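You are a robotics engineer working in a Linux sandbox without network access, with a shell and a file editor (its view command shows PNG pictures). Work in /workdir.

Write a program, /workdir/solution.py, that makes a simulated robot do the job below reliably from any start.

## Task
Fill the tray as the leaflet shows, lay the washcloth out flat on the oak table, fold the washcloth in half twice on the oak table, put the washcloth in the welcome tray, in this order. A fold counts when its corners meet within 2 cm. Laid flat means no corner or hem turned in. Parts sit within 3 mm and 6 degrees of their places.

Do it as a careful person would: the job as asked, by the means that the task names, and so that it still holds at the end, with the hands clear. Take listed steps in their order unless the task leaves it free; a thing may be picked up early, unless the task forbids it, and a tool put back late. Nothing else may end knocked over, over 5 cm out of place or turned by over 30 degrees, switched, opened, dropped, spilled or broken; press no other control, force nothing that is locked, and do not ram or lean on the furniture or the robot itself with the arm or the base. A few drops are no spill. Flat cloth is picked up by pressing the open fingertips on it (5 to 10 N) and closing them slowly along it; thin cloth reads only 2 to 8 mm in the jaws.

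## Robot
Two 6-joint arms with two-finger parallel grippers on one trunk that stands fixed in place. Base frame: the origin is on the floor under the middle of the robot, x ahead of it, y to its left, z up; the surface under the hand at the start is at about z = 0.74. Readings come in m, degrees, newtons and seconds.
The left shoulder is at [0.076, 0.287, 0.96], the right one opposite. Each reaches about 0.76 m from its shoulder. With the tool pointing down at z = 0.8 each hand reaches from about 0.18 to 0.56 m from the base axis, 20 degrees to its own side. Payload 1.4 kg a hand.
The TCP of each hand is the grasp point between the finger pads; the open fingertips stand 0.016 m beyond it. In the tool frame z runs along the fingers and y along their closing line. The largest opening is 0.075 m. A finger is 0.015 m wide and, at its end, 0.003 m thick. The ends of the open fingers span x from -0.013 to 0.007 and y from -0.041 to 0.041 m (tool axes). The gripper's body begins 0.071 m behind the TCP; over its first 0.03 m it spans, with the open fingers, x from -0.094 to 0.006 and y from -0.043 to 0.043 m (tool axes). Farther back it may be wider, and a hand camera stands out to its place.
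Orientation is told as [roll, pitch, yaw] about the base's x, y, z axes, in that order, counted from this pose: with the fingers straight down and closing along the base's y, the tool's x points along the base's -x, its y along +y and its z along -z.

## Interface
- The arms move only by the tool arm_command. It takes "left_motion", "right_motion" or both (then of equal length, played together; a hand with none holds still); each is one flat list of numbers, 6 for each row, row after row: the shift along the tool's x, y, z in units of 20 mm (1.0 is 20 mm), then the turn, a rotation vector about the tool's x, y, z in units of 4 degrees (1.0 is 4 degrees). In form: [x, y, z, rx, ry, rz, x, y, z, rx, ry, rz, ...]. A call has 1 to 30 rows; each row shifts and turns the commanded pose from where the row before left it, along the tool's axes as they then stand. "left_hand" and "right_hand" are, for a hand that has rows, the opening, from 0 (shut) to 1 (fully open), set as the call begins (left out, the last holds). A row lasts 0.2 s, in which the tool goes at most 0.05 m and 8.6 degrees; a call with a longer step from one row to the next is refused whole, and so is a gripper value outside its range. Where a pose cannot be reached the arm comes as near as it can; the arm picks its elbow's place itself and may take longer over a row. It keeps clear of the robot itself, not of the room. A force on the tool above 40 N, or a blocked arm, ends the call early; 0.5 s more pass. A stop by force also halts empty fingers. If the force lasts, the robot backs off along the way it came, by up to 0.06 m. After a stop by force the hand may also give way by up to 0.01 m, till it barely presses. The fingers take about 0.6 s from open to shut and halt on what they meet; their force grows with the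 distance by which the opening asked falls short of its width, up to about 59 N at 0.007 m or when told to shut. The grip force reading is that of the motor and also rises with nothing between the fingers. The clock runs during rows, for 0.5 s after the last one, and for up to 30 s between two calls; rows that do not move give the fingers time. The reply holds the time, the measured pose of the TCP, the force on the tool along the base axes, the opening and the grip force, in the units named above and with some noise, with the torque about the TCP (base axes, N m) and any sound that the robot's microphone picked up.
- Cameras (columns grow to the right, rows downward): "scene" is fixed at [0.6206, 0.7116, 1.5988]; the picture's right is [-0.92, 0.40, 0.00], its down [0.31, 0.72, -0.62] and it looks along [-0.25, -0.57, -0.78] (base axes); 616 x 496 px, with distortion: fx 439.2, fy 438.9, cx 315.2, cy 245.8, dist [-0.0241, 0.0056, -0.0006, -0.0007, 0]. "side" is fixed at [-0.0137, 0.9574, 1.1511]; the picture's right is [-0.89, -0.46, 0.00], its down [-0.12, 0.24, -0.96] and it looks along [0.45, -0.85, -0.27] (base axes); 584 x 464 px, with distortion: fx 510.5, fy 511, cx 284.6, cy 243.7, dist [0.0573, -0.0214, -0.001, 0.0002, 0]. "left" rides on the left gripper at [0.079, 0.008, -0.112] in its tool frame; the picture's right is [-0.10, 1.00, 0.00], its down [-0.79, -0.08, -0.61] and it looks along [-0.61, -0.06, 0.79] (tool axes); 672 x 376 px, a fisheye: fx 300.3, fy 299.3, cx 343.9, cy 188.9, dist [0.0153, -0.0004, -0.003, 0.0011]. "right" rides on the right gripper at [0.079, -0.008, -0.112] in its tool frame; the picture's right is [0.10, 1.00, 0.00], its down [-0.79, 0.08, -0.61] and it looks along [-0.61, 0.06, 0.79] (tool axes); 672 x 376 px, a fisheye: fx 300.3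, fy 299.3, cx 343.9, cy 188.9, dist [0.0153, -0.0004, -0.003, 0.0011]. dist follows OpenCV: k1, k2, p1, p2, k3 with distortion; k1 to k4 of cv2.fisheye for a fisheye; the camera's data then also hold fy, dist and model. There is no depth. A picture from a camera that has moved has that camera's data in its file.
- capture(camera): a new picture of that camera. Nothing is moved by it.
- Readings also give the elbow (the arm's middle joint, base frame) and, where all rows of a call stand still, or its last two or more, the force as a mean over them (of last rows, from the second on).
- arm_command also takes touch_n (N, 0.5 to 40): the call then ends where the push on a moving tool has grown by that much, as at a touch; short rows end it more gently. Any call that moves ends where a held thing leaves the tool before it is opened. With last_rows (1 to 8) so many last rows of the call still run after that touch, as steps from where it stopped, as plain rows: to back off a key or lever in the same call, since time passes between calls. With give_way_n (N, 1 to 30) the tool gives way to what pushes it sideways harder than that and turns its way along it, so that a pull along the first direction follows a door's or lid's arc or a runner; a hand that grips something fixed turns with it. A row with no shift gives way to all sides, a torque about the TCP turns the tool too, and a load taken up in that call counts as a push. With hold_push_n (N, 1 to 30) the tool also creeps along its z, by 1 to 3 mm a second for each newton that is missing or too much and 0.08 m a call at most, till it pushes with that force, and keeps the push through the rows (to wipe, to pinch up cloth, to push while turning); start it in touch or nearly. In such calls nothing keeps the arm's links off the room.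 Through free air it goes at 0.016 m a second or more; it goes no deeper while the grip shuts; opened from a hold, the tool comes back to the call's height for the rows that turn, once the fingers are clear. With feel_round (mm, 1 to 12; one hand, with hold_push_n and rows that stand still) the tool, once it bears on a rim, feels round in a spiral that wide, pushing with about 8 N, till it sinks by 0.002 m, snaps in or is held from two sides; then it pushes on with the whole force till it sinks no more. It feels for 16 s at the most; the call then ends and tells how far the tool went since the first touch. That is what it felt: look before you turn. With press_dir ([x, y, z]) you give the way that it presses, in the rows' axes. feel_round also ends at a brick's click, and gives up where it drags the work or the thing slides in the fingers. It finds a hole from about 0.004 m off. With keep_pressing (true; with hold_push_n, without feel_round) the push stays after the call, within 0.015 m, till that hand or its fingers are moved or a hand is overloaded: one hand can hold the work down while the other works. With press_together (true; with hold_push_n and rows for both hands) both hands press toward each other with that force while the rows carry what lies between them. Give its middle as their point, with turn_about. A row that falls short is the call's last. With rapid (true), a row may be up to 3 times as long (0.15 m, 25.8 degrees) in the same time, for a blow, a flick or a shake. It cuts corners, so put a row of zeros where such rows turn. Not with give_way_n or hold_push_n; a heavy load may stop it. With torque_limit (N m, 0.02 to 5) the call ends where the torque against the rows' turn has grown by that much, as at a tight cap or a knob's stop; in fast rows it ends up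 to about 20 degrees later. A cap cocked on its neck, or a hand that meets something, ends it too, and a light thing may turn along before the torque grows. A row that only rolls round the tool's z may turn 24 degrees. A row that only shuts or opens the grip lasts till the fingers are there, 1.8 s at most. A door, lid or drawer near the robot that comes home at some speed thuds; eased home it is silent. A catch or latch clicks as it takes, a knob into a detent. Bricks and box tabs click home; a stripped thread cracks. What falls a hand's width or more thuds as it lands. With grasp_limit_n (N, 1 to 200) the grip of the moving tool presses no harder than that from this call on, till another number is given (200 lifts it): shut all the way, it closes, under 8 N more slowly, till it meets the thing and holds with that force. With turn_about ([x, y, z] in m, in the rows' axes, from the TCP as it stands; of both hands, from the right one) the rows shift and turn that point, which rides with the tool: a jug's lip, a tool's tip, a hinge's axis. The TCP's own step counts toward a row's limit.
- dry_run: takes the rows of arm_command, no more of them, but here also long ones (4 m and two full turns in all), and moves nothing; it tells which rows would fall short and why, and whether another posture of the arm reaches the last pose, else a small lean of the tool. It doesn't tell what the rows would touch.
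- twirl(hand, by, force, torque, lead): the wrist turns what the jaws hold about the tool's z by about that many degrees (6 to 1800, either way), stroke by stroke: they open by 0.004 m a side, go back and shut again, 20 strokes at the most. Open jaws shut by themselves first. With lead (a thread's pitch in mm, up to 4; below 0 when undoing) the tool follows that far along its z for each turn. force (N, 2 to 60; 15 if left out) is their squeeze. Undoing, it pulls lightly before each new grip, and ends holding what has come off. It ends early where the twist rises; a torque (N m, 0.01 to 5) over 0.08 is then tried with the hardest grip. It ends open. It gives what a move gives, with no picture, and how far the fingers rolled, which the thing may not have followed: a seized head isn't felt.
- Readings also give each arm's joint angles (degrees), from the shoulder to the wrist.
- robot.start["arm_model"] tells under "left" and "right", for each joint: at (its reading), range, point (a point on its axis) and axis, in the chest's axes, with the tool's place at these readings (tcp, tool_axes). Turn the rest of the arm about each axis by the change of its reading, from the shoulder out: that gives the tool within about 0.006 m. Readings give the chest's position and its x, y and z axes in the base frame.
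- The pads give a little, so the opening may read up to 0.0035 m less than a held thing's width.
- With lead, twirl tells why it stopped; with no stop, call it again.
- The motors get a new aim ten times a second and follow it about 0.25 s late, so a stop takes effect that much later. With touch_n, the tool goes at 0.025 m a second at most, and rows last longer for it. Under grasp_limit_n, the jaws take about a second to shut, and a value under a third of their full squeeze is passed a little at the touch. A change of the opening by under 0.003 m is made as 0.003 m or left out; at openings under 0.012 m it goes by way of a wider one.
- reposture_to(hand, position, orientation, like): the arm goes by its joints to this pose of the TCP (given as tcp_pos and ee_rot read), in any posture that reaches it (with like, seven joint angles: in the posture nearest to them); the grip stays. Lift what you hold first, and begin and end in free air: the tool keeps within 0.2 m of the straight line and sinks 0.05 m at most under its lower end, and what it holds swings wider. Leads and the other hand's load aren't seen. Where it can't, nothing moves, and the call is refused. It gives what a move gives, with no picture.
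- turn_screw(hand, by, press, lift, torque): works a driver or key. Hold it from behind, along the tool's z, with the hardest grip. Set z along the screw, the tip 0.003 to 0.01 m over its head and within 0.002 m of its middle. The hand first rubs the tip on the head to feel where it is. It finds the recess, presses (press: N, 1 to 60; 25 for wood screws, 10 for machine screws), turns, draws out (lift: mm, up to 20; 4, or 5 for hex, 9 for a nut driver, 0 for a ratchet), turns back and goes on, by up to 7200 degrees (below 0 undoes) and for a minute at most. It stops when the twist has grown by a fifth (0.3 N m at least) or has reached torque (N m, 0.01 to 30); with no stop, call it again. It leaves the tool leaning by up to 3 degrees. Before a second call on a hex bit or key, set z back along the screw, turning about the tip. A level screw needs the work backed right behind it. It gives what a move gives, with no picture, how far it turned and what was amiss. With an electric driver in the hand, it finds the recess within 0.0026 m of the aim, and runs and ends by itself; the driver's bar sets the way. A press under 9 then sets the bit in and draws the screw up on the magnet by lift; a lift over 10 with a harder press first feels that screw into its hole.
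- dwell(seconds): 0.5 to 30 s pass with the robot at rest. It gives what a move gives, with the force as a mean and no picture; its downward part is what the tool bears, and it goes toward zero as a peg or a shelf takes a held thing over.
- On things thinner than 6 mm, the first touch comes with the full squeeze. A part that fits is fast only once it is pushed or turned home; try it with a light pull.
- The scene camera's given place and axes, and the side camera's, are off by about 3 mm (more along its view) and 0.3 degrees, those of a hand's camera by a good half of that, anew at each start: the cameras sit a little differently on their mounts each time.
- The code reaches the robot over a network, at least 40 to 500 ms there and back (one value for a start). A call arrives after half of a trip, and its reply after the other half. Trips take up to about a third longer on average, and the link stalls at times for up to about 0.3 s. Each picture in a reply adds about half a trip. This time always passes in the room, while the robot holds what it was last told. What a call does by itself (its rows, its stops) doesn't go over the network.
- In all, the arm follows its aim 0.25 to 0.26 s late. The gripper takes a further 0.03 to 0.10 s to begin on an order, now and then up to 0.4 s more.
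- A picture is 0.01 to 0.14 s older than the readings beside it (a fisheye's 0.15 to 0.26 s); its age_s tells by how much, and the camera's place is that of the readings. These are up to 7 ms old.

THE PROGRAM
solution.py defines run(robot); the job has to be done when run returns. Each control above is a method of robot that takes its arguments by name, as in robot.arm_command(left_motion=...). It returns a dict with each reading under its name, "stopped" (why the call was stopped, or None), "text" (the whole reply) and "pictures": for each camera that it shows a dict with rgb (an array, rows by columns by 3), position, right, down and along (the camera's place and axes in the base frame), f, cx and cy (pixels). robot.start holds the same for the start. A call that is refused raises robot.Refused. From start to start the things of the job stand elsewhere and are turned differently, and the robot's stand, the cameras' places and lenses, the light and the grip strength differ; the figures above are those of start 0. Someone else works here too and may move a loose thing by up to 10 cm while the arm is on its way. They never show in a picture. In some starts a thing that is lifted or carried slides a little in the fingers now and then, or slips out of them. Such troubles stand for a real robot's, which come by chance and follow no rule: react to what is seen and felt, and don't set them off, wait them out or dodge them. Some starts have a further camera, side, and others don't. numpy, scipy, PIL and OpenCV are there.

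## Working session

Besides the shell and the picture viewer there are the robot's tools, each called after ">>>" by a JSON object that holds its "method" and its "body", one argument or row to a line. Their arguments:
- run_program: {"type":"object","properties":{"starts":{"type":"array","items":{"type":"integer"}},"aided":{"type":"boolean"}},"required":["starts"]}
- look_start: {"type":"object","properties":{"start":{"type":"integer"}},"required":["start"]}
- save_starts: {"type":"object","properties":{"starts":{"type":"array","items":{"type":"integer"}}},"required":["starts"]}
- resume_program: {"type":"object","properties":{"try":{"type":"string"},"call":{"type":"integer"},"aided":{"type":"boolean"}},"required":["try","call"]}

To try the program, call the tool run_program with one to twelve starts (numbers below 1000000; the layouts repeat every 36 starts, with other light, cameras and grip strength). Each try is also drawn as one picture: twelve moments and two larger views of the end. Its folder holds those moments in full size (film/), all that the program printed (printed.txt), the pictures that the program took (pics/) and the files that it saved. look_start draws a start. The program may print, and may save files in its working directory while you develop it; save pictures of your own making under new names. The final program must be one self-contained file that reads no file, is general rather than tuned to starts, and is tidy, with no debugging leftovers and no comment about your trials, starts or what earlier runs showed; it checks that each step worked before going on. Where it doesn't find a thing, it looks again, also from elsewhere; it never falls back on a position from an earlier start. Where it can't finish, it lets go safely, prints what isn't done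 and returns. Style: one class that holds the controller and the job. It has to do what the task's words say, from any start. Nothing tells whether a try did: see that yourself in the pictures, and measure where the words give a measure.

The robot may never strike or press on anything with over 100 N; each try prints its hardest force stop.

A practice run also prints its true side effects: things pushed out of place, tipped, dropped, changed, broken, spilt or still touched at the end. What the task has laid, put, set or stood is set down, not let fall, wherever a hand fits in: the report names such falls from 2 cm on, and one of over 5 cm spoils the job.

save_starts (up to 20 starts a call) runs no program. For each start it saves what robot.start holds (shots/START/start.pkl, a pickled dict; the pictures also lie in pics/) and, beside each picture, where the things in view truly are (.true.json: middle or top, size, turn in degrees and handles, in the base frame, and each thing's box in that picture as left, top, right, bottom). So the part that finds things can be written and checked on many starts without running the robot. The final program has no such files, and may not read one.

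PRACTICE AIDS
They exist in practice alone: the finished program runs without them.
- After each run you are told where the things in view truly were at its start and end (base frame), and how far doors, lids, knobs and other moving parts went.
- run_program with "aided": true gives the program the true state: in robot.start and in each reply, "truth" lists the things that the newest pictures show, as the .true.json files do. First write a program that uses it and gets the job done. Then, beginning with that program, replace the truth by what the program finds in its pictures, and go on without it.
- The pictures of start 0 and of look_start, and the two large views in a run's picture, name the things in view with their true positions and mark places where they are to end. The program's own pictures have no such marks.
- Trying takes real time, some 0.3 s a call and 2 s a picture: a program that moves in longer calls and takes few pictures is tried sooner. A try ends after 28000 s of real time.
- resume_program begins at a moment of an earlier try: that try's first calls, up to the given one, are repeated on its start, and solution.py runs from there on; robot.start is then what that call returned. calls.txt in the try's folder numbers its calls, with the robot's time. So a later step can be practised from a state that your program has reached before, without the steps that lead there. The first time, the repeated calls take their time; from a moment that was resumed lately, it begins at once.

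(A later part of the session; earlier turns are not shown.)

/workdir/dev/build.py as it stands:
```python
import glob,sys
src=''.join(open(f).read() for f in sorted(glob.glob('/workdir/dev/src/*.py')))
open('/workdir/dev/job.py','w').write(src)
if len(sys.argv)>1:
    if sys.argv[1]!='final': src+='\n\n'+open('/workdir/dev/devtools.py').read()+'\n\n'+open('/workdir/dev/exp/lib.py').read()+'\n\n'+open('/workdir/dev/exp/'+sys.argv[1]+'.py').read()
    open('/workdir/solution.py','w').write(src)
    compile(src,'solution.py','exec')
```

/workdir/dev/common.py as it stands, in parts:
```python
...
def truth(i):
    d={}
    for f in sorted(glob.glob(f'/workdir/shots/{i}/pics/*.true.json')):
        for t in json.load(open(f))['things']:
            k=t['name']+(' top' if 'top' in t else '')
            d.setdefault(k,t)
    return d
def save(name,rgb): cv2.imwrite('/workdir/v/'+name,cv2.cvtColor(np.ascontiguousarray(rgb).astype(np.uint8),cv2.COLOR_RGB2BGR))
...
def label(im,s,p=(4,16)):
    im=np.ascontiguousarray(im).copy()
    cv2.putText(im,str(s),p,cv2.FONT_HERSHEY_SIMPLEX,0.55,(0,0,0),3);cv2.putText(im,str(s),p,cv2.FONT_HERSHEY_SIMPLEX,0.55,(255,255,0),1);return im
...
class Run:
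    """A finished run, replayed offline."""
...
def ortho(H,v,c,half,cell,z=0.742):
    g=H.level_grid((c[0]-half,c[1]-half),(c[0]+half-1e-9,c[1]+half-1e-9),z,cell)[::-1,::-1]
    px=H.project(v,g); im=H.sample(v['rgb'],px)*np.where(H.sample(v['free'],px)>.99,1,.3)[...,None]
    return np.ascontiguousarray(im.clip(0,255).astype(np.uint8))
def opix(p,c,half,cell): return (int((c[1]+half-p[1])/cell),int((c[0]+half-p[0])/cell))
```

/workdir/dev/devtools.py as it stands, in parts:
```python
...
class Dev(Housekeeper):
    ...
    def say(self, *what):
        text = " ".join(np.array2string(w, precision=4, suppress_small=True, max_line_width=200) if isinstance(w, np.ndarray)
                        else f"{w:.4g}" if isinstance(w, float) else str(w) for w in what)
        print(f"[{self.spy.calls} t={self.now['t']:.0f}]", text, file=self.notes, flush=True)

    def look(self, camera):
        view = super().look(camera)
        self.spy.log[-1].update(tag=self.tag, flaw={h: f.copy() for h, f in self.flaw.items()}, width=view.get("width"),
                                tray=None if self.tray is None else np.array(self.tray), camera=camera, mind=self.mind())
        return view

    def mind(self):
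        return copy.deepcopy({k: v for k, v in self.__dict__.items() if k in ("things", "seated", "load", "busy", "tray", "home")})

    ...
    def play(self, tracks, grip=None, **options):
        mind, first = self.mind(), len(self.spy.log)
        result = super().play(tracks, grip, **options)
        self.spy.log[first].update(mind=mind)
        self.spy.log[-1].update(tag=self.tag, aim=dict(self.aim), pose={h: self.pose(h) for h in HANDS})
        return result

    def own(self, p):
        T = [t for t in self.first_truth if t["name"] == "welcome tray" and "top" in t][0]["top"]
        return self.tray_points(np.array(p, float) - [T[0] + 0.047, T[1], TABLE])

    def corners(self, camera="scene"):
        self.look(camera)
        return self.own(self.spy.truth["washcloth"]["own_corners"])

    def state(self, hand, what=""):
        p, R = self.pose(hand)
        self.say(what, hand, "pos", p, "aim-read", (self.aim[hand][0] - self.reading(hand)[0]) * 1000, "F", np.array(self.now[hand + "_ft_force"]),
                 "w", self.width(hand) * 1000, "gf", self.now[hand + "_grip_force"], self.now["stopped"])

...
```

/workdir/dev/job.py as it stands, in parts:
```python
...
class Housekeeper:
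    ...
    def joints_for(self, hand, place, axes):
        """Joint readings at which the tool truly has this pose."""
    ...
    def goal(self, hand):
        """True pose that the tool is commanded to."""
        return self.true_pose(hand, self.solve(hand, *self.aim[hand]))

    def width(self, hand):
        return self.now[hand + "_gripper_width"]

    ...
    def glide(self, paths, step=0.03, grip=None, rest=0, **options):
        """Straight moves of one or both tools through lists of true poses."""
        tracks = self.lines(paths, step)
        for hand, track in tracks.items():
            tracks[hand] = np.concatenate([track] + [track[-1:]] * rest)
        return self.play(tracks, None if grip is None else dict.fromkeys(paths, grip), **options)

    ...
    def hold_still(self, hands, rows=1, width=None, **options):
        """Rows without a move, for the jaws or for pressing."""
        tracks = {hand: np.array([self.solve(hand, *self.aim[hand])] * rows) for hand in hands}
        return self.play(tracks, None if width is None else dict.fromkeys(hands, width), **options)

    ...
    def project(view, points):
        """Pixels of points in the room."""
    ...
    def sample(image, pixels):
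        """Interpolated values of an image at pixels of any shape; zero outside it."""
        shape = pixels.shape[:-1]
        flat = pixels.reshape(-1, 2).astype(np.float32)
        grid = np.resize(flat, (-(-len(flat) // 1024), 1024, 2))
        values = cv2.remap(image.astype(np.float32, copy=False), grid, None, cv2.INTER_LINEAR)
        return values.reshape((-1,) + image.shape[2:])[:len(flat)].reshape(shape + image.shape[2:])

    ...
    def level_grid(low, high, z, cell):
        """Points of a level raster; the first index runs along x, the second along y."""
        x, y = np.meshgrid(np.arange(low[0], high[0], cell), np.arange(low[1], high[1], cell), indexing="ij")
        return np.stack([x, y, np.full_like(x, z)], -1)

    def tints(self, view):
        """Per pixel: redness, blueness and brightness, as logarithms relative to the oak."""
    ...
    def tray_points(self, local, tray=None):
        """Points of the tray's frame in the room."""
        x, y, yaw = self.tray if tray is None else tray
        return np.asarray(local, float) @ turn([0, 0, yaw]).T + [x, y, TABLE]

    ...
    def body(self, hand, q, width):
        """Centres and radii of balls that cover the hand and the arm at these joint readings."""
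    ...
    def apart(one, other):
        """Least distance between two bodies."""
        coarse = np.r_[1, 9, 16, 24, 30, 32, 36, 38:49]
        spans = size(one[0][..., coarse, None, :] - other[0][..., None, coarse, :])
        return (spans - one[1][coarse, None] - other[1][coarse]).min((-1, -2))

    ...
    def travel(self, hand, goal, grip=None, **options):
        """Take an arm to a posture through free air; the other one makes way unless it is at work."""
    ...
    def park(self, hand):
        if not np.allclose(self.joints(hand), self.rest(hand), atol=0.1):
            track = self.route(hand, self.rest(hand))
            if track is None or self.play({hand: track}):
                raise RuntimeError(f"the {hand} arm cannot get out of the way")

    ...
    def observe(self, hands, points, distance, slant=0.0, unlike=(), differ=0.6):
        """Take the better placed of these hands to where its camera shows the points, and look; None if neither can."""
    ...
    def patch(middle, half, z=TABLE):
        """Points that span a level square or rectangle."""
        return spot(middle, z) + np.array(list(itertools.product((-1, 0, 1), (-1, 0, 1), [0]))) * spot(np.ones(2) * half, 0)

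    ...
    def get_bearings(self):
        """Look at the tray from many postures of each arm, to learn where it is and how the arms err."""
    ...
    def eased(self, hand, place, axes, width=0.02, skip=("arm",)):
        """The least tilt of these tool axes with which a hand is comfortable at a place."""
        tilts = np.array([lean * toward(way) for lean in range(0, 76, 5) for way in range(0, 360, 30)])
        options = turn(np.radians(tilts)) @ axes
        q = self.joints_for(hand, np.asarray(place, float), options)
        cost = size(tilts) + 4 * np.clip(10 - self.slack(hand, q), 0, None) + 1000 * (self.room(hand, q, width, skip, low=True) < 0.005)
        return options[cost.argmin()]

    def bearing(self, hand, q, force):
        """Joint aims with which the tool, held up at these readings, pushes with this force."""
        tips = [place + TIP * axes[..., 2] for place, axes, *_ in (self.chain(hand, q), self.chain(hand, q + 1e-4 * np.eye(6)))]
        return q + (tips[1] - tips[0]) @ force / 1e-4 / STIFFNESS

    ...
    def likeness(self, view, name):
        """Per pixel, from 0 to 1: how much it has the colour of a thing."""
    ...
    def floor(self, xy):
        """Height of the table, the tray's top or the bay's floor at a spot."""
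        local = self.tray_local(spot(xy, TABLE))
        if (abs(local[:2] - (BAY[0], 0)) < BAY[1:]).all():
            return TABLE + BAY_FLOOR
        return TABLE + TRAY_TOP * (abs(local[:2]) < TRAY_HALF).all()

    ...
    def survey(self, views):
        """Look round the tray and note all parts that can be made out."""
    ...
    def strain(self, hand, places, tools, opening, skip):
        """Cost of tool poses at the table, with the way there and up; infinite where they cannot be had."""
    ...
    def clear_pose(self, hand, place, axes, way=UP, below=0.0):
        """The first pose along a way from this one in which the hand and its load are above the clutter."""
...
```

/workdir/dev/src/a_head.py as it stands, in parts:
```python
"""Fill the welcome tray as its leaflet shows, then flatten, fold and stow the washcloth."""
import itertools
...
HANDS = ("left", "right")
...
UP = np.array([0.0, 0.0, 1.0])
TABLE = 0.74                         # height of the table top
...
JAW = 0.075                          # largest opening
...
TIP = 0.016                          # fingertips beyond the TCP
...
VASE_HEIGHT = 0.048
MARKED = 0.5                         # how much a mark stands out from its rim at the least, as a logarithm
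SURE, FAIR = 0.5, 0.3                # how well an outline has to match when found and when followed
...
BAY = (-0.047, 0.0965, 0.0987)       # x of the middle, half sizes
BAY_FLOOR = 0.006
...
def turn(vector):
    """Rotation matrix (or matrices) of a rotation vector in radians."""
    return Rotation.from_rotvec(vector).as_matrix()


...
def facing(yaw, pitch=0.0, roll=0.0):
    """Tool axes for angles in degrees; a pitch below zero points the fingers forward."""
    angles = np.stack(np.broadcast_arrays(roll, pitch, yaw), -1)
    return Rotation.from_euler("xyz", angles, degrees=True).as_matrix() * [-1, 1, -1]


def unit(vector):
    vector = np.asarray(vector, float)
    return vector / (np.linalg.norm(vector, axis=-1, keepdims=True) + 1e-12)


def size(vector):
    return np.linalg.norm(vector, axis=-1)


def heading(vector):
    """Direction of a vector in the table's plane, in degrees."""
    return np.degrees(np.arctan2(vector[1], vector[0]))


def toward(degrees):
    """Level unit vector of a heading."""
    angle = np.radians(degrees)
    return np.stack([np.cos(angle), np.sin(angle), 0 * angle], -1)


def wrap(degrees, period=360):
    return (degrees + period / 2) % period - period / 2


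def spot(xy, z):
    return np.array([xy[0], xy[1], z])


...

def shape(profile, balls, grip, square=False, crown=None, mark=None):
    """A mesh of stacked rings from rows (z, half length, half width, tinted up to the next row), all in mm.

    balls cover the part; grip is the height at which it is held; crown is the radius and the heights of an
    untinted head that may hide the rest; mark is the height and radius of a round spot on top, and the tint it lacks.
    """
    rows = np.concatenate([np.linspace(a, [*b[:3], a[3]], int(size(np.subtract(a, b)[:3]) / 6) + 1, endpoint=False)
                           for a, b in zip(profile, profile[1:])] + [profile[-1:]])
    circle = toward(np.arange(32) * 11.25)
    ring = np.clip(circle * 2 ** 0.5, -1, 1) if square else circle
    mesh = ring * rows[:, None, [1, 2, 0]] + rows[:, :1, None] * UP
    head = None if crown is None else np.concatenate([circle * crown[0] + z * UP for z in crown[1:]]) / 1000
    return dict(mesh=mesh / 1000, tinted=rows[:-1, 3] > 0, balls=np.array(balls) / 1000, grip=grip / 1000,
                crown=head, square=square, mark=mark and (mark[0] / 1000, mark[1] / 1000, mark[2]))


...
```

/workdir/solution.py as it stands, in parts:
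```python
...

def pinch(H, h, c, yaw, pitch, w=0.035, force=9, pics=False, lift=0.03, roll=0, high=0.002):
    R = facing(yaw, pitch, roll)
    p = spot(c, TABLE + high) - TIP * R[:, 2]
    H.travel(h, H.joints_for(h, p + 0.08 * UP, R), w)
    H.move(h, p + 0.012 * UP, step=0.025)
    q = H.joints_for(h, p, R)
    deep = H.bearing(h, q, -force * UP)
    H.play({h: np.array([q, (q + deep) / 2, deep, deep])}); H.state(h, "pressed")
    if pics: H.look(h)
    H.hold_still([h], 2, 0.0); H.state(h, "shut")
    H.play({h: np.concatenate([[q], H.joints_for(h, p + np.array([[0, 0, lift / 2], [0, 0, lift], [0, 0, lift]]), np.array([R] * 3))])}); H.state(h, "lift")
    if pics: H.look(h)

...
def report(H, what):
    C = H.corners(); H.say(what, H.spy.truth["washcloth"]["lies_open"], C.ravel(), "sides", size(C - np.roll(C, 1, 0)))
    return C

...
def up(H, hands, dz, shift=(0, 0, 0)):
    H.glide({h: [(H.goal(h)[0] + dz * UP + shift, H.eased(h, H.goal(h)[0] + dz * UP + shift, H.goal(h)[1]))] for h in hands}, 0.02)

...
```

```bash
cd /workdir/dev; cat > src/h_cloth.py <<'E'

    # ------------------------------------------------------------------ seeing the cloth

    def footprint(self, views, middle, half, height=0.004):
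        """The cloth's outline near a spot, counterclockwise in even steps, and where the pictures cut it off; None if it is not there."""
        grid = self.level_grid(np.subtract(middle[:2], half), np.add(middle[:2], half), TABLE + height, STEP)
        votes, seen = np.zeros((2,) + grid.shape[:2])
        for view in views:
            pixels = self.project(view, grid)
            weight = (self.sample(view["free"], pixels) > 0.99) * unit(view["place"] - grid)[..., 2] ** 16
            votes += weight * self.sample(self.likeness(view, "cloth"), pixels)
            seen += weight
        mask = ndimage.gaussian_filter(votes / (seen + 1e-12), 0.6) > 0.5
        contours = cv2.findContours(np.uint8(ndimage.binary_closing(mask, iterations=2) | mask), cv2.RETR_EXTERNAL, cv2.CHAIN_APPROX_NONE)[0]
        contour = max(contours, key=cv2.contourArea, default=None)
        if contour is None or cv2.contourArea(contour) * STEP ** 2 < 0.001:
            return None, None
        j, i = contour[:, 0].T
        points = np.c_[ndimage.gaussian_filter1d(grid[i, j], 1, axis=0, mode="wrap"), ~ndimage.binary_erosion(seen > 1e-9, iterations=2)[i, j]]
        points = points if enclosed(points) > 0 else points[::-1]
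        run = np.cumsum(size(points - np.roll(points, 1, 0))[..., None][:, 0] * 0 + size((points - np.roll(points, 1, 0))[:, :2]))
        points = np.stack([np.interp(np.arange(0, run[-1], STEP), run, column, period=run[-1]) for column in points.T], 1)
        return points[:, :3], points[:, 3] > 0

    def see_cloth(self, about, height=0.004):
        """The whole outline of the cloth, from as many pictures as it takes, beginning with these points."""
        views, places = [], [self.patch(self.site + [x, y, 0], 0.17) for x, y in ((0, 0), (0, 0.22), (0, -0.25), (0.2, 0))]
        for _ in range(8):
            views.append(self.observe(HANDS, about, 0.34, 0, views, 0.2))
            views = [view for view in views if view is not None]
            outline, cut = self.footprint(views, self.site, 0.55, height)
            if outline is not None and not cut.any():
                self.cloth_views = views
                return outline
            if outline is not None:
                about = np.r_[self.patch(outline[cut][cut.sum() // 2], 0.06), outline[cut][::10]]
            elif places:
                about = places.pop(0)
        raise RuntimeError("the washcloth is not to be seen")

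    @staticmethod
    def tips(outline, cut=None):
        """The corners of an outline: index, point, angle and inward heading."""
        count = round(0.022 / STEP)
        before, after = (heading((np.roll(outline, shift, 0) - outline).T) for shift in (count, -count))
        angle = (before - after) % 360
        sharpest = (angle == ndimage.minimum_filter1d(angle, count + 1, mode="wrap")) & (angle < 140)
        if cut is not None:
            sharpest &= ~ndimage.maximum_filter1d(cut, count + 1, mode="wrap")
        return [dict(index=k, point=outline[k], angle=angle[k], inward=after[k] + angle[k] / 2) for k in np.flatnonzero(sharpest)]

    @staticmethod
    def between(outline, one, two):
        """The stretch of an outline from one corner to another."""
        return np.roll(outline, -one["index"], 0)[:(two["index"] - one["index"]) % len(outline) + 1]

    def hems(self, outline):
        """Pairs of corners, with how unlike the ends of one whole hem they look."""
        pairs = []
        for one, two in itertools.permutations(self.tips(outline), 2):
            arc = self.between(outline, one, two)
            if size(arc[-1] - arc[0]) > 0.1:
                courses = np.unwrap(heading((arc[10:] - arc[:-10]).T), period=360)
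                dents = np.clip(-np.diff(courses[::8]), 0, None).sum()
                blunt = sum(max(tip["angle"] - 95, 0) / 20 + max(70 - tip["angle"], 0) / 60 for tip in (one, two))
                pairs.append((abs(len(arc) * STEP - CLOTH) / 0.04 + dents / 50 + np.ptp(courses) / 100 + blunt, one, two))
        return sorted(pairs, key=lambda pair: pair[0])

    def square(self, outline):
        """The corners of a cloth that lies flat, from the near left one on counterclockwise; None if it does not."""
        tips = [tip for tip in self.tips(outline) if tip["angle"] < 115]
        if len(tips) != 4 or enclosed(outline) < 0.93 * CLOTH ** 2:
            return None
        for one, two in zip(tips, tips[1:] + tips[:1]):
            arc = self.between(outline, one, two)
            if size(arc[-1] - arc[0]) < CLOTH - 0.02 or abs((arc - arc[0]) @ np.cross(UP, unit(arc[-1] - arc[0]))).max() > 0.014:
                return None
        corners = np.array([tip["point"] - 0.002 * toward(tip["inward"]) for tip in tips])
        return np.roll(corners, -(corners[:, 0] - corners[:, 1]).argmin(), 0)

    def hem(self, view, point, out, reach=0.035):
        """How far beyond a point the cloth ends in a level direction; None if a picture does not show it."""
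        offsets = np.arange(-reach, reach, 0.001)
        lines = point + offsets[:, None, None] * out + np.linspace(-0.008, 0.008, 5)[:, None] * np.cross(UP, out)
        pixels = self.project(view, lines)
        like, free = self.sample(self.likeness(view, "cloth"), pixels) > 0.5, self.sample(view["free"], pixels) > 0.99
        ends = ndimage.binary_erosion(free, np.ones((5, 1)))[:-1] & like[:-1] & ~like[1:]
        found = [offsets[np.flatnonzero(column)[-1]] + 0.0005 for column in ends.T if column.any()]
        return np.median(found) if len(found) > 2 else None

    def corner(self, view, guess, one, two, reach=0.035):
        """Where a picture shows the corner whose hems face these two ways; None if it does not."""
        for _ in range(2):
            for out, other in ((one, two), (two, one)):
                beyond = self.hem(view, guess - 0.025 * other, out, reach)
                if beyond is None:
                    return None
                guess = guess + beyond * out
        return guess

    def find_site(self, views):
        """Choose where the cloth is to be spread: beside the tray, just inside the table's near edge."""
        grid = self.level_grid((0.13, self.tray[1] - 0.2), (self.tray[0] - 0.12, self.tray[1] + 0.45), TABLE, STEP)
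        rises, seen = np.zeros((2, len(grid) - 2))
        for view in views:
            pixels = self.project(view, grid)
            free = self.sample(view["free"], pixels) > 0.99
            bright, free = self.sample(self.tints(view), pixels)[..., 2], free[2:] & free[:-2]
            rises += (np.clip(bright[2:] - bright[:-2], -0.3, 0.3) * free).sum(1)
            seen += free.sum(1)
        self.edge = grid[(rises / (seen + 100)).argmax() + 1, 0, 0]
        self.site = np.array([max(self.edge + 0.028, 0.225) + CLOTH / 2, max(self.tray[1] + 0.29, 0.03), TABLE])

    # ------------------------------------------------------------------ handling the cloth

    def pinches(self, hand, point, across, opening, skews=(0,)):
        """Ways to pinch at a spot with the jaws closing about along a heading: yaws, tool axes and costs, the best first."""
        side, skew, pitch = (np.ravel(axis) for axis in np.meshgrid((90, -90), skews, np.arange(-45, 41, 5)))
        out = heading(point - self.arm[hand]["base"])
        yaws = out + wrap(across + side + skew - out)
        tools = facing(yaws, pitch)
        costs = self.strain(hand, spot(point, self.floor(point) + 0.004) - TIP * tools[..., 2], tools, np.full(len(yaws), opening), ())
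        costs += abs(skew) / 30 + abs(pitch + 5) / 30
        order = [k for k in np.argsort(costs) if np.isfinite(costs[k]) and point[0] - abs(tools[k, 0, 1]) * opening / 2 > self.edge + 0.005]
        return yaws[order], tools[order], costs[order]

    def by_tips(self, hand, point, tool, ease=True):
        """The tool pose that brings the fingertips to a point."""
        tool = self.eased(hand, point - TIP * tool[:, 2], tool) if ease else tool
        return point - TIP * tool[:, 2], tool

    def hover(self, plans, opening):
        """Bring hands over the spots of their plans, and look."""
        for hand in HANDS:
            if hand not in plans:
                self.park(hand)
        try:
            for hand, (point, tool) in plans.items():
                self.travel(hand, self.joints_for(hand, *self.clear_pose(hand, point - TIP * tool[:, 2], tool)), opening)
                self.busy.add(hand)
        finally:
            self.busy.clear()
        return {hand: self.look(hand) for hand in plans}

    def haul(self, paths, step=0.025, **options):
        """Straight moves with cloth in the jaws."""
        why = self.glide(paths, step, **options)
        if why or min(self.width(hand) for hand in paths) < 0.001:
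            raise RuntimeError(f"the washcloth is no longer held as it was: {why}")

    def pinch(self, plans, height=0.002):
        """Press the open fingertips on the cloth, shut them and lift a little."""
        poses = {hand: self.by_tips(hand, spot(point, self.floor(point) + height), tool, False) for hand, (point, tool) in plans.items()}
        if self.glide({hand: [(place + rise * UP, tool) for rise in (0.04, 0.012)] for hand, (place, tool) in poses.items()}, 0.02):
            raise RuntimeError("the hands cannot get down to the washcloth")
        rests = {hand: self.joints_for(hand, *pose) for hand, pose in poses.items()}
        self.play({hand: q + np.outer((0, 0.5, 1, 1), self.bearing(hand, q, -8 * UP) - q) for hand, q in rests.items()})
        self.hold_still(list(plans), 2, 0.0, grasp_limit_n=200)
        self.play({hand: self.joints_for(hand, place + np.outer((0, 0.008, 0.016, 0.016), UP), np.array([tool] * 4))
                   for hand, (place, tool) in poses.items()})
        self.say("pinched", [self.width(hand) * 1000 for hand in plans])
        if min(self.width(hand) for hand in plans) < 0.001:
            raise RuntimeError("the fingers have not caught the washcloth")

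    def let_go(self, hands, opening, sweep=np.zeros(3)):
        """Open the jaws, draw them off the cloth and take the hands up."""
        self.hold_still(hands, 1, opening)
        ends = {hand: (self.goal(hand)[0] + sweep, self.goal(hand)[1]) for hand in hands}
        self.glide({hand: [end, self.clear_pose(hand, *end)] for hand, end in ends.items()}, 0.015)

    def abandon_cloth(self):
        """After a mishap: lower whatever part of the cloth is still held, and let go."""
        holding = [hand for hand in HANDS if 0.001 < self.width(hand) < 0.02]
        for hand in HANDS:
            if hand not in holding:
                self.hold_still([hand], 1, 0.06)
                self.rise(hand)
        if holding:
            paths = {}
            for hand in holding:
                place, tool = self.goal(hand)
                paths[hand] = [self.by_tips(hand, spot(place, self.floor(place) + 0.012), tool)]
            self.glide(paths, 0.02)
            self.let_go(holding, 0.06)

    def span(self, pose):
        """Distance between the two hands' fingertips, as they stand or as commanded."""
        left, right = (place + TIP * tool[:, 2] for place, tool in map(pose, HANDS))
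        return size(left - right)

    def plan_spread(self, one, two):
        """The easiest way to take a hem by its two corners and bring it square before the robot; None if there is none."""
        chord, best = heading(two["point"] - one["point"]), dict(cost=np.inf)
        for hands, square in ((HANDS, -90), (HANDS[::-1], 90)):
            swing, options = wrap(square - chord), {}
            for hand, tip, diagonal in zip(hands, (one, two), (45, 135)):
                point = tip["point"] + 0.022 * toward(tip["inward"])
                spin = swing + wrap(chord + diagonal - tip["inward"])
                yaws, tools, costs = self.pinches(hand, point, tip["inward"] + 90, 0.06, range(-60, 61, 15))
                end = self.site + [np.sign(square) * 0.13, -0.125 * self.arm[hand]["side"], 0]
                out = heading(end - self.arm[hand]["base"])
                costs = costs + np.clip(abs(yaws + spin - out) - 80, 0, None) / 15
                order = np.argsort(costs)[:25]
                q = self.joints_for(hand, spot(point, TABLE) - TIP * tools[order, :, 2], tools[order])
                options[hand] = [dict(tip=tip, point=point, tool=tools[k], yaw=yaws[k], end=out + np.clip(yaws[k] + spin - out, -80, 80),
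                                      cost=costs[k], body=self.body(hand, posture, 0.06)) for k, posture in zip(order, q)]
            for left, right in itertools.product(options["left"], options["right"]) if abs(swing) < 110 else ():
                cost = left["cost"] + right["cost"] + abs(swing) / 90
                if cost < best["cost"] and self.apart(left["body"], right["body"]) > 0.06:
                    best = dict(cost=cost, left=left, right=right, way=np.sign(square))
        return best if "way" in best else None

    def spread(self, plan):
        """Lift the cloth by two corners, pull the hem between them straight, and lay the cloth out while drawing it along."""
        views = self.hover({hand: (plan[hand]["point"], plan[hand]["tool"]) for hand in HANDS}, 0.06)
        points = {}
        for hand, view in views.items():
            known = plan[hand]["tip"]
            outline, cut = self.footprint([view], known["point"], 0.09, 0.008)
            tips = [] if outline is None else self.tips(outline, cut)
            tip = min(tips, key=lambda tip: size(tip["point"] - known["point"]) + abs(wrap(tip["inward"] - known["inward"])) / 3000, default=None)
            if tip is None or size(tip["point"] - known["point"]) > 0.03:
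                raise RuntimeError("the washcloth's corner is not where it was")
            points[hand] = tip["point"] + 0.022 * toward(tip["inward"])
        self.pinch({hand: (points[hand], plan[hand]["tool"]) for hand in HANDS})
        first, line = (points["left"] + points["right"]) / 2, points["left"] - points["right"]

        def poses(stations):
            """Paths through stations (middle, gap, share of the turn)."""
            return {hand: [self.by_tips(hand, middle - self.arm[hand]["side"] * gap / 2 * toward(90 + (1 - share) * wrap(heading(line) - 90)),
                                        facing(plan[hand]["yaw"] + share * (plan[hand]["end"] - plan[hand]["yaw"]), -10))
                           for middle, gap, share in stations] for hand in HANDS}

        top, gap = np.array([0.38, self.site[1], TABLE + 0.33]), min(size(line), 0.22)
        self.haul(poses([(spot(first + share * (top - first), TABLE + height), size(line) + share * (gap - size(line)), share)
                         for share, height in ((0, 0.07), (0.3, 0.16), (0.65, 0.25), (1, 0.33))]))
        while gap < 0.42 and self.span(self.goal) - self.span(self.pose) < 0.012:
            gap += 0.02
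            self.haul(poses([(top, gap, 1)]), 0.01, rest=1)
        gap = self.span(self.pose) - 0.002
        self.say("taut", gap)
        way = plan["way"]
        stations = [(self.site + [way * along, 0, height], gap, 1) for along, height in (
            (-0.15, 0.31), (-0.125, 0.275), (-0.055, 0.215), (0.065, 0.115), (0.115, 0.045), (0.132, 0.008))]
        self.haul(poses(stations[:1]), 0.02, rest=4)
        self.haul(poses(stations[1:]))
        self.let_go(HANDS, 0.06)

    def drag(self, point, across, shift, height=0.02):
        """Pinch the cloth with one hand and draw it along the table; False if no hand can."""
        options = []
        for hand in HANDS:
            yaws, tools, costs = self.pinches(hand, point, across, 0.06, range(-75, 76, 15))
            options += [(costs[0] + 8 * size((point + shift - self.arm[hand]["base"])[:2]), hand, tools[0])] if len(costs) else []
        if options:
            _, hand, tool = min(options, key=lambda option: option[0])
            self.hover({hand: (point, tool)}, 0.06)
            self.pinch({hand: (point, tool)}, 0.004)
            self.haul({hand: [self.by_tips(hand, spot(point + share * shift, TABLE + rise), tool)
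                              for share, rise in ((0, 0.03), (0.2, height), (0.6, height / 2 + 0.01), (1, 0.012))]})
            self.let_go([hand], 0.06)
        return bool(options)

    def nudge(self, outline, shift):
        """Draw the cloth along by its foremost part."""
        middle = outline.mean(0)
        for k in np.argsort(-(outline @ unit(shift)))[:120:10]:
            point = outline[k] + 0.03 * unit(middle - outline[k])
            if self.drag(point, heading(shift), shift):
                return

    def flatten(self):
        """Lay the cloth out flat at its site; returns its corners."""
        about, nudged = self.patch(self.site, 0.17), False
        for attempt in range(self.patience):
            outline = self.see_cloth(about)
            corners, about = self.square(outline), self.patch(self.site, 0.17)
            self.report("seen", outline, corners is not None)
            if corners is not None and corners[:, 0].min() > self.edge + 0.003 and abs(heading(corners[3] - corners[0])) < 20:
                return corners
            try:
                hems = [(cost + self.dice.uniform(0, 0.3 * attempt), one, two) for cost, one, two in self.hems(outline)]
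                plans = [(cost, self.plan_spread(one, two)) for cost, one, two in hems[:6]]
                cost, plan = min(((cost + plan["cost"] / 6, plan) for cost, plan in plans if plan), key=lambda pair: pair[0], default=(np.inf, None))
                self.say("hems", [(round(c, 1), p and round(p["cost"], 1)) for c, p in plans])
                shift = self.site + [0.02, 0, 0] - spot((outline.min(0) + outline.max(0)) / 2, TABLE)
                if not nudged and size(shift) > 0.03 and hems and not plans[0][1]:
                    nudged = True
                    self.say("nudge", shift)
                    self.nudge(outline, shift)
                elif plan:
                    nudged = False
                    self.say("spread", plan["way"], [(plan[h]["tip"]["point"][:2].round(3), round(plan[h]["yaw"]), round(plan[h]["end"])) for h in HANDS])
                    self.spread(plan)
                else:
                    point = outline[self.dice.integers(len(outline))]
                    point = point + 0.02 * unit(outline.mean(0) - point)
                    self.drag(point, heading(outline.mean(0) - point), self.site + [0, 0.14, 0] - spot(point, TABLE), 0.35)
            except RuntimeError as trouble:
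                self.say(trouble)
                self.abandon_cloth()
        raise RuntimeError("the washcloth does not lie flat")

    def fold_over(self, corners):
        """Fold the flat cloth's near hem onto its far one, with a hand at each corner."""
        ahead, left = unit(corners[2:].sum(0) - corners[:2].sum(0)), unit(corners[0] - corners[1])
        near, far, out = dict(zip(HANDS, corners[:2])), dict(zip(HANDS, corners[:1:-1])), dict(zip(HANDS, (left, -left)))
        back, yaws, plans = np.cross(UP, left), {hand: heading(left) - 90 + 90 * self.arm[hand]["side"] for hand in HANDS}, {}
        for hand in HANDS:
            point = near[hand] - 0.017 * back - 0.018 * out[hand]
            options = [tool for yaw, tool, _ in zip(*self.pinches(hand, point, heading(back), 0.048, (0, -15, 15))) if abs(yaw - yaws[hand]) < 20]
            if not options:
                raise RuntimeError("the washcloth's near corners are out of reach")
            plans[hand] = point, options[0]
        for hand, view in self.hover(plans, 0.048).items():
            found = self.corner(view, near[hand], back, out[hand], 0.02)
            if found is None:
                raise RuntimeError("the washcloth's corner is not where it was")
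            plans[hand] = found - 0.017 * back - 0.018 * out[hand], plans[hand][1]
        self.pinch(plans)
        self.report("pinched")
        pull = np.clip(plans["left"][0][0] / 2 + plans["right"][0][0] / 2 - 0.26, 0, None) * ahead
        ends = {hand: far[hand] - pull - 0.048 * ahead - 0.018 * out[hand] for hand in HANDS}

        def path(stations):
            return {hand: [self.by_tips(hand, spot(plans[hand][0] - pull + share * (ends[hand] - plans[hand][0] + pull), TABLE + height),
                                        facing(yaws[hand], -5)) for share, height in stations] for hand in HANDS}

        self.haul(path(((0, 0.025), (0.1, 0.05), (0.3, 0.085), (0.5, 0.1), (0.7, 0.085))), 0.02)
        for hand in HANDS:
            found = self.corner(self.look(hand), far[hand] - pull - 0.013 * ahead, ahead, out[hand])
            self.say("far corner", hand, found)
            if found is not None:
                ends[hand] = found - 0.035 * ahead - 0.018 * out[hand]
        spare = size(ends["left"] - ends["right"]) - size(plans["left"][0] - plans["right"][0])
        ends = {hand: ends[hand] - spare / 2 * out[hand] for hand in HANDS}
        self.haul(path(((0.9, 0.05), (1, 0.025), (1, 0.014))), 0.015)
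        self.report("over")
        self.let_go(HANDS, 0.04, 0.04 * ahead + 0.02 * UP)

    def box(self, outline):
        """Middle, forward and leftward directions and half sizes of the rectangle round an outline."""
        middle, _, angle = cv2.minAreaRect(np.float32(outline[:, :2]))
        ahead = toward(wrap(angle, 90))
        left = np.cross(UP, ahead)
        return spot(middle, TABLE), ahead, left, np.ptp(outline @ ahead) / 2, np.ptp(outline @ left) / 2

    def fold_across(self, outline):
        """Fold the right end of the once folded cloth onto its left end."""
        middle, ahead, left, depth, length = self.box(outline)
        hand, point = "left", middle - (length - 0.019) * left + 0.008 * UP
        options = [tool for yaw, tool, _ in zip(*self.pinches(hand, point, heading(left), 0.054)) if abs(yaw) < 90]
        if not options:
            raise RuntimeError("the washcloth's end is out of reach")
        beyond = self.hem(self.hover({hand: (point, options[0])}, 0.054)[hand], point - 0.019 * left, -left, 0.02)
        if beyond is None:
            raise RuntimeError("the washcloth's end is not where it was")
        point = point - beyond * left
        self.pinch({hand: (point, options[0])}, 0.003)
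        self.report("pinched")
        end = middle + (length - 0.036) * left

        def path(stations):
            return {hand: [self.by_tips(hand, spot(point + share * (end - point), TABLE + height), facing(heading(ahead), -5, -roll))
                           for share, height, roll in stations]}

        self.haul(path(((0.1, 0.045, 0), (0.3, 0.085, 8), (0.5, 0.1, 16), (0.7, 0.085, 28))), 0.02)
        found = self.corner(self.look(hand), middle + length * left + depth * ahead + 0.008 * UP, ahead, left)
        self.say("far corner", found)
        if found is not None:
            end = found - depth * ahead - 0.036 * left
        self.haul(path(((0.9, 0.058, 40), (1, 0.034, 40), (1, 0.024, 40))), 0.015)
        self.report("over")
        self.let_go([hand], 0.04, 0.04 * left + 0.02 * UP)

    def stow(self, outline):
        """Take the folded cloth by its closed fold and draw it into the tray's bay."""
        middle, ahead, left, depth, length = self.box(outline)
        point, bay = middle - (length - 0.02) * left + 0.012 * UP, self.tray_points([BAY[0], 0, BAY_FLOOR])
        options = [(cost + 8 * size((bay - self.arm[hand]["base"])[:2]), hand, yaw, tool) for hand in HANDS
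                   for yaw, tool, cost in zip(*self.pinches(hand, point, heading(left), JAW, (0, -15, 15))) if abs(yaw) < 90]
        if not options:
            raise RuntimeError("the washcloth's fold is out of reach")
        _, hand, yaw, tool = min(options, key=lambda option: option[0])
        beyond = self.hem(self.hover({hand: (point, tool)}, JAW)[hand], point - 0.02 * left, -left, 0.02)
        if beyond is None:
            raise RuntimeError("the washcloth's fold is not where it was")
        point = point - beyond * left
        self.pinch({hand: (point, tool)}, 0.006)
        self.report("pinched")
        frame, square = turn([0, 0, self.tray[2]]), facing(np.degrees(self.tray[2]), -5)
        stations = [point + [-0.02, -0.03, 0.04]] + [bay + frame @ [0, y, z] for y, z in (
            (0.17, 0.08), (0.06, 0.08), (0, 0.06), (-0.04, 0.03), (-0.045, 0.008))]
        self.haul({hand: [self.by_tips(hand, station, square) for station in stations]}, 0.015)
        self.report("in")
        self.let_go([hand], 0.06)
E
python3 - <<'E'
def sub(path, old, new, count=1):
    s=open(path).read()
    assert s.count(old)>=1, old
    open(path,'w').write(s.replace(old,new,count))
sub('src/h_cloth.py','size(points - np.roll(points, 1, 0))[..., None][:, 0] * 0 + ','')
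sub('src/a_head.py','MARKED = 0.5 ','CLOTH = 0.297                        # side of the washcloth\nSTEP = 0.002                         # fineness of its outlines\nMARKED = 0.5 ')
sub('src/a_head.py','def shape(','''def enclosed(outline):
    """Area inside a level outline, above zero if it runs counterclockwise."""
    x, y = outline[:, 0], outline[:, 1]
    return (x @ np.roll(y, -1) - y @ np.roll(x, -1)) / 2


def shape(''')
sub('devtools.py','    def state(self','''    def report(self, what, outline=None, *more):
        C = self.corners()
        if outline is not None:
            self.spy.log[-1].update(outline=outline, cloth_views=[v["n"] for v in self.cloth_views])
        self.spy.log[-1].update(report=what, corners=C)
        self.say(what, *more, "open", self.spy.truth["washcloth"]["lies_open"], "area", "" if outline is None else enclosed(outline) / CLOTH ** 2,
                 ((C - [0, 0, TABLE]) * 1000).round().astype(int).tolist())

    def state(self''')
sub('devtools.py','        return view\n\n    def mind','        view["n"] = self.spy.calls\n        return view\n\n    def mind')
sub('devtools.py','"tray", "home")','"tray", "site", "edge")')
sub('exp/lib.py','def pinch(H','def pinch_old(H')
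E
cat > exp/lib.py <<'E'
def spread_of(H):
    C = H.corners()[:, :2]
    return (np.sort(size(C[:, None] - C)[np.triu_indices(4, 1)]) * 1000).round().astype(int)
E
cat > exp/cloth.py <<'E'
def experiment(H):
    H.tag = "cal"
    H.patience = 5
    views = H.get_bearings()
    H.tag = "survey"
    H.survey(views)
    H.find_site(views)
    H.say("edge", H.edge, H.edge - H.tray[0], H.site)
    H.tag = "flatten"
    corners = H.flatten()
    print("flat", H.spy.truth["washcloth"]["lies_open"], "t", H.now["t"])
    H.tag = "fold1"
    H.fold_over(corners)
    outline = H.see_cloth(H.patch((0.43, H.site[1]), (0.1, 0.17)), 0.008)
    H.report("fold1", outline, H.box(outline)[3:]); print("fold1", spread_of(H)[:2])
    H.tag = "fold2"
    H.fold_across(outline)
    outline = H.see_cloth(H.patch((0.43, H.site[1] + 0.07), 0.1), 0.012)
    H.report("fold2", outline, H.box(outline)[3:]); print("fold2", spread_of(H))
    H.tag = "stow"
    H.stow(outline)
    outline = H.see_cloth(H.patch(H.tray_points([BAY[0], 0, 0]), 0.11), 0.018)
    H.report("stowed", outline, H.box(outline)[3:]); print("stowed", spread_of(H))
E
python3 build.py cloth; cat > t36.py <<'E'
from common import *; from job import *
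import sys,time
ims=[]
for run in sys.argv[1:]:
    R=Run(run);H=R.H;s=int(run.split('start')[1])%36;T=truth(s)
    V=R.views(lambda e:e['camera'] in HANDS and e['tag'] in ('cal','survey'),True)
    H.tray=[e for e in R.looks if e['tag']=='survey'][-1]['tray']
    H.find_site(V[:12]); C=R.own(T['washcloth']['own_corners']); c=C.mean(0)
    o,cut=H.footprint(V,H.site,.55)
    H.things={};H.now=H.robot.start
    t0=time.time(); hems=H.hems(o); plans=[H.plan_spread(a,b) for _,a,b in hems[:3]]
    name=lambda t:int(size((C-t['point'])[:,:2]).argmin()) if size((C-t['point'])[:,:2]).min()<.025 else 'x'
    print(s,'edge %.3f'%(H.edge-H.tray[0]),cut.sum(),[(round(c_,1),name(a),name(b),p and (round(float(p['cost']),1),int(p['way']))) for (c_,a,b),p in zip(hems,plans)],'%.1fs'%(time.time()-t0))
    P=H.patch(c,.13)
    v=max(V,key=lambda v:(H.sample(v['free'],H.project(v,P))>.9).mean()*2+unit(v['place']-c)[2])
    im=ortho(H,v,c,.18,.0012,.744); im=(255*(im/255.)**.7).astype(np.uint8)
    for p,k in zip(o,cut): cv2.circle(im,opix(p,c,.18,.0012),0,(255,0,0) if k else (0,255,0),1)
    for t in H.tips(o): cv2.line(im,opix(t['point'],c,.18,.0012),opix(t['point']+.02*toward(t['inward']),c,.18,.0012),(0,0,255),2)
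    for p in C: cv2.circle(im,opix(p,c,.18,.0012),5,(255,255,0),1)
    ims.append(label(im,s))
save('a.png',grid(ims,5))
E
python3 t36.py 021_start{1,6,12,14,17,19,28,30,32,34} 019_start{3,4,7,8,9} 2>&1 | sed 's/np.float64//g'
```

```text
1 edge -0.203 0 [((3.5), 2, 'x', (2.3, 1)), ((4.0), 'x', 2, (6.2, -1)), ((5.9), 2, 'x', (1.0, 1))] 0.3s
6 edge -0.204 0 [((2.4), 3, 2, (4.2, -1)), ((3.7), 2, 'x', (2.4, 1)), ((5.4), 2, 'x', (1.3, 1))] 0.3s
12 edge -0.204 0 [((1.7), 3, 2, (7.2, -1)), ((2.9), 2, 'x', (2.8, 1)), ((4.9), 2, 'x', (2.5, 1))] 0.3s
14 edge -0.203 0 [((3.9), 3, 2, None), ((4.6), 2, 'x', (1.2, 1)), ((5.6), 'x', 2, None)] 0.4s
17 edge -0.202 0 [((1.9), 3, 2, (4.8, -1)), ((3.0), 2, 'x', (1.5, 1)), ((4.8), 2, 'x', (0.5, 1))] 0.5s
19 edge -0.203 93 [((3.6), 'x', 2, (2.0, -1)), ((3.9), 3, 2, (1.7, -1)), ((4.8), 'x', 'x', (8.3, -1))] 0.4s
28 edge -0.203 0 [((2.5), 3, 2, (3.2, -1)), ((3.8), 2, 'x', (1.8, 1)), ((6.1), 2, 'x', (0.4, 1))] 0.4s
30 edge -0.202 0 [((4.0), 3, 2, (4.5, -1)), ((4.2), 3, 'x', (2.6, -1)), ((5.0), 2, 'x', None)] 0.6s
32 edge -0.202 0 [((2.6), 3, 2, (4.0, -1)), ((2.9), 2, 'x', (1.1, 1)), ((6.0), 2, 'x', (0.2, 1))] 0.4s
34 edge -0.204 74 [((3.8), 2, 'x', (0.9, 1)), ((5.2), 2, 'x', (1.9, 1)), ((5.2), 'x', 2, (2.1, -1))] 0.4s
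3 edge -0.204 0 [((2.8), 3, 2, (4.7, -1)), ((4.3), 'x', 2, (4.7, -1)), ((4.6), 2, 'x', (2.1, 1))] 0.5s
4 edge -0.202 0 [((1.7), 3, 2, None), ((4.6), 2, 'x', (0.1, 1)), ((6.6), 'x', 3, (1.7, -1))] 0.4s
7 edge -0.204 0 [((4.6), 3, 'x', (10.2, -1)), ((4.9), 'x', 'x', None), ((5.2), 'x', 'x', None)] 0.4s
8 edge -0.203 0 [((2.3), 3, 2, (3.6, -1)), ((5.0), 2, 'x', (1.2, 1)), ((5.9), 'x', 3, (3.4, -1))] 0.4s
9 edge -0.203 0 [((3.3), 3, 2, (4.5, -1)), ((4.1), 2, 'x', (1.8, 1)), ((5.9), 'x', 3, None)] 0.5s
```

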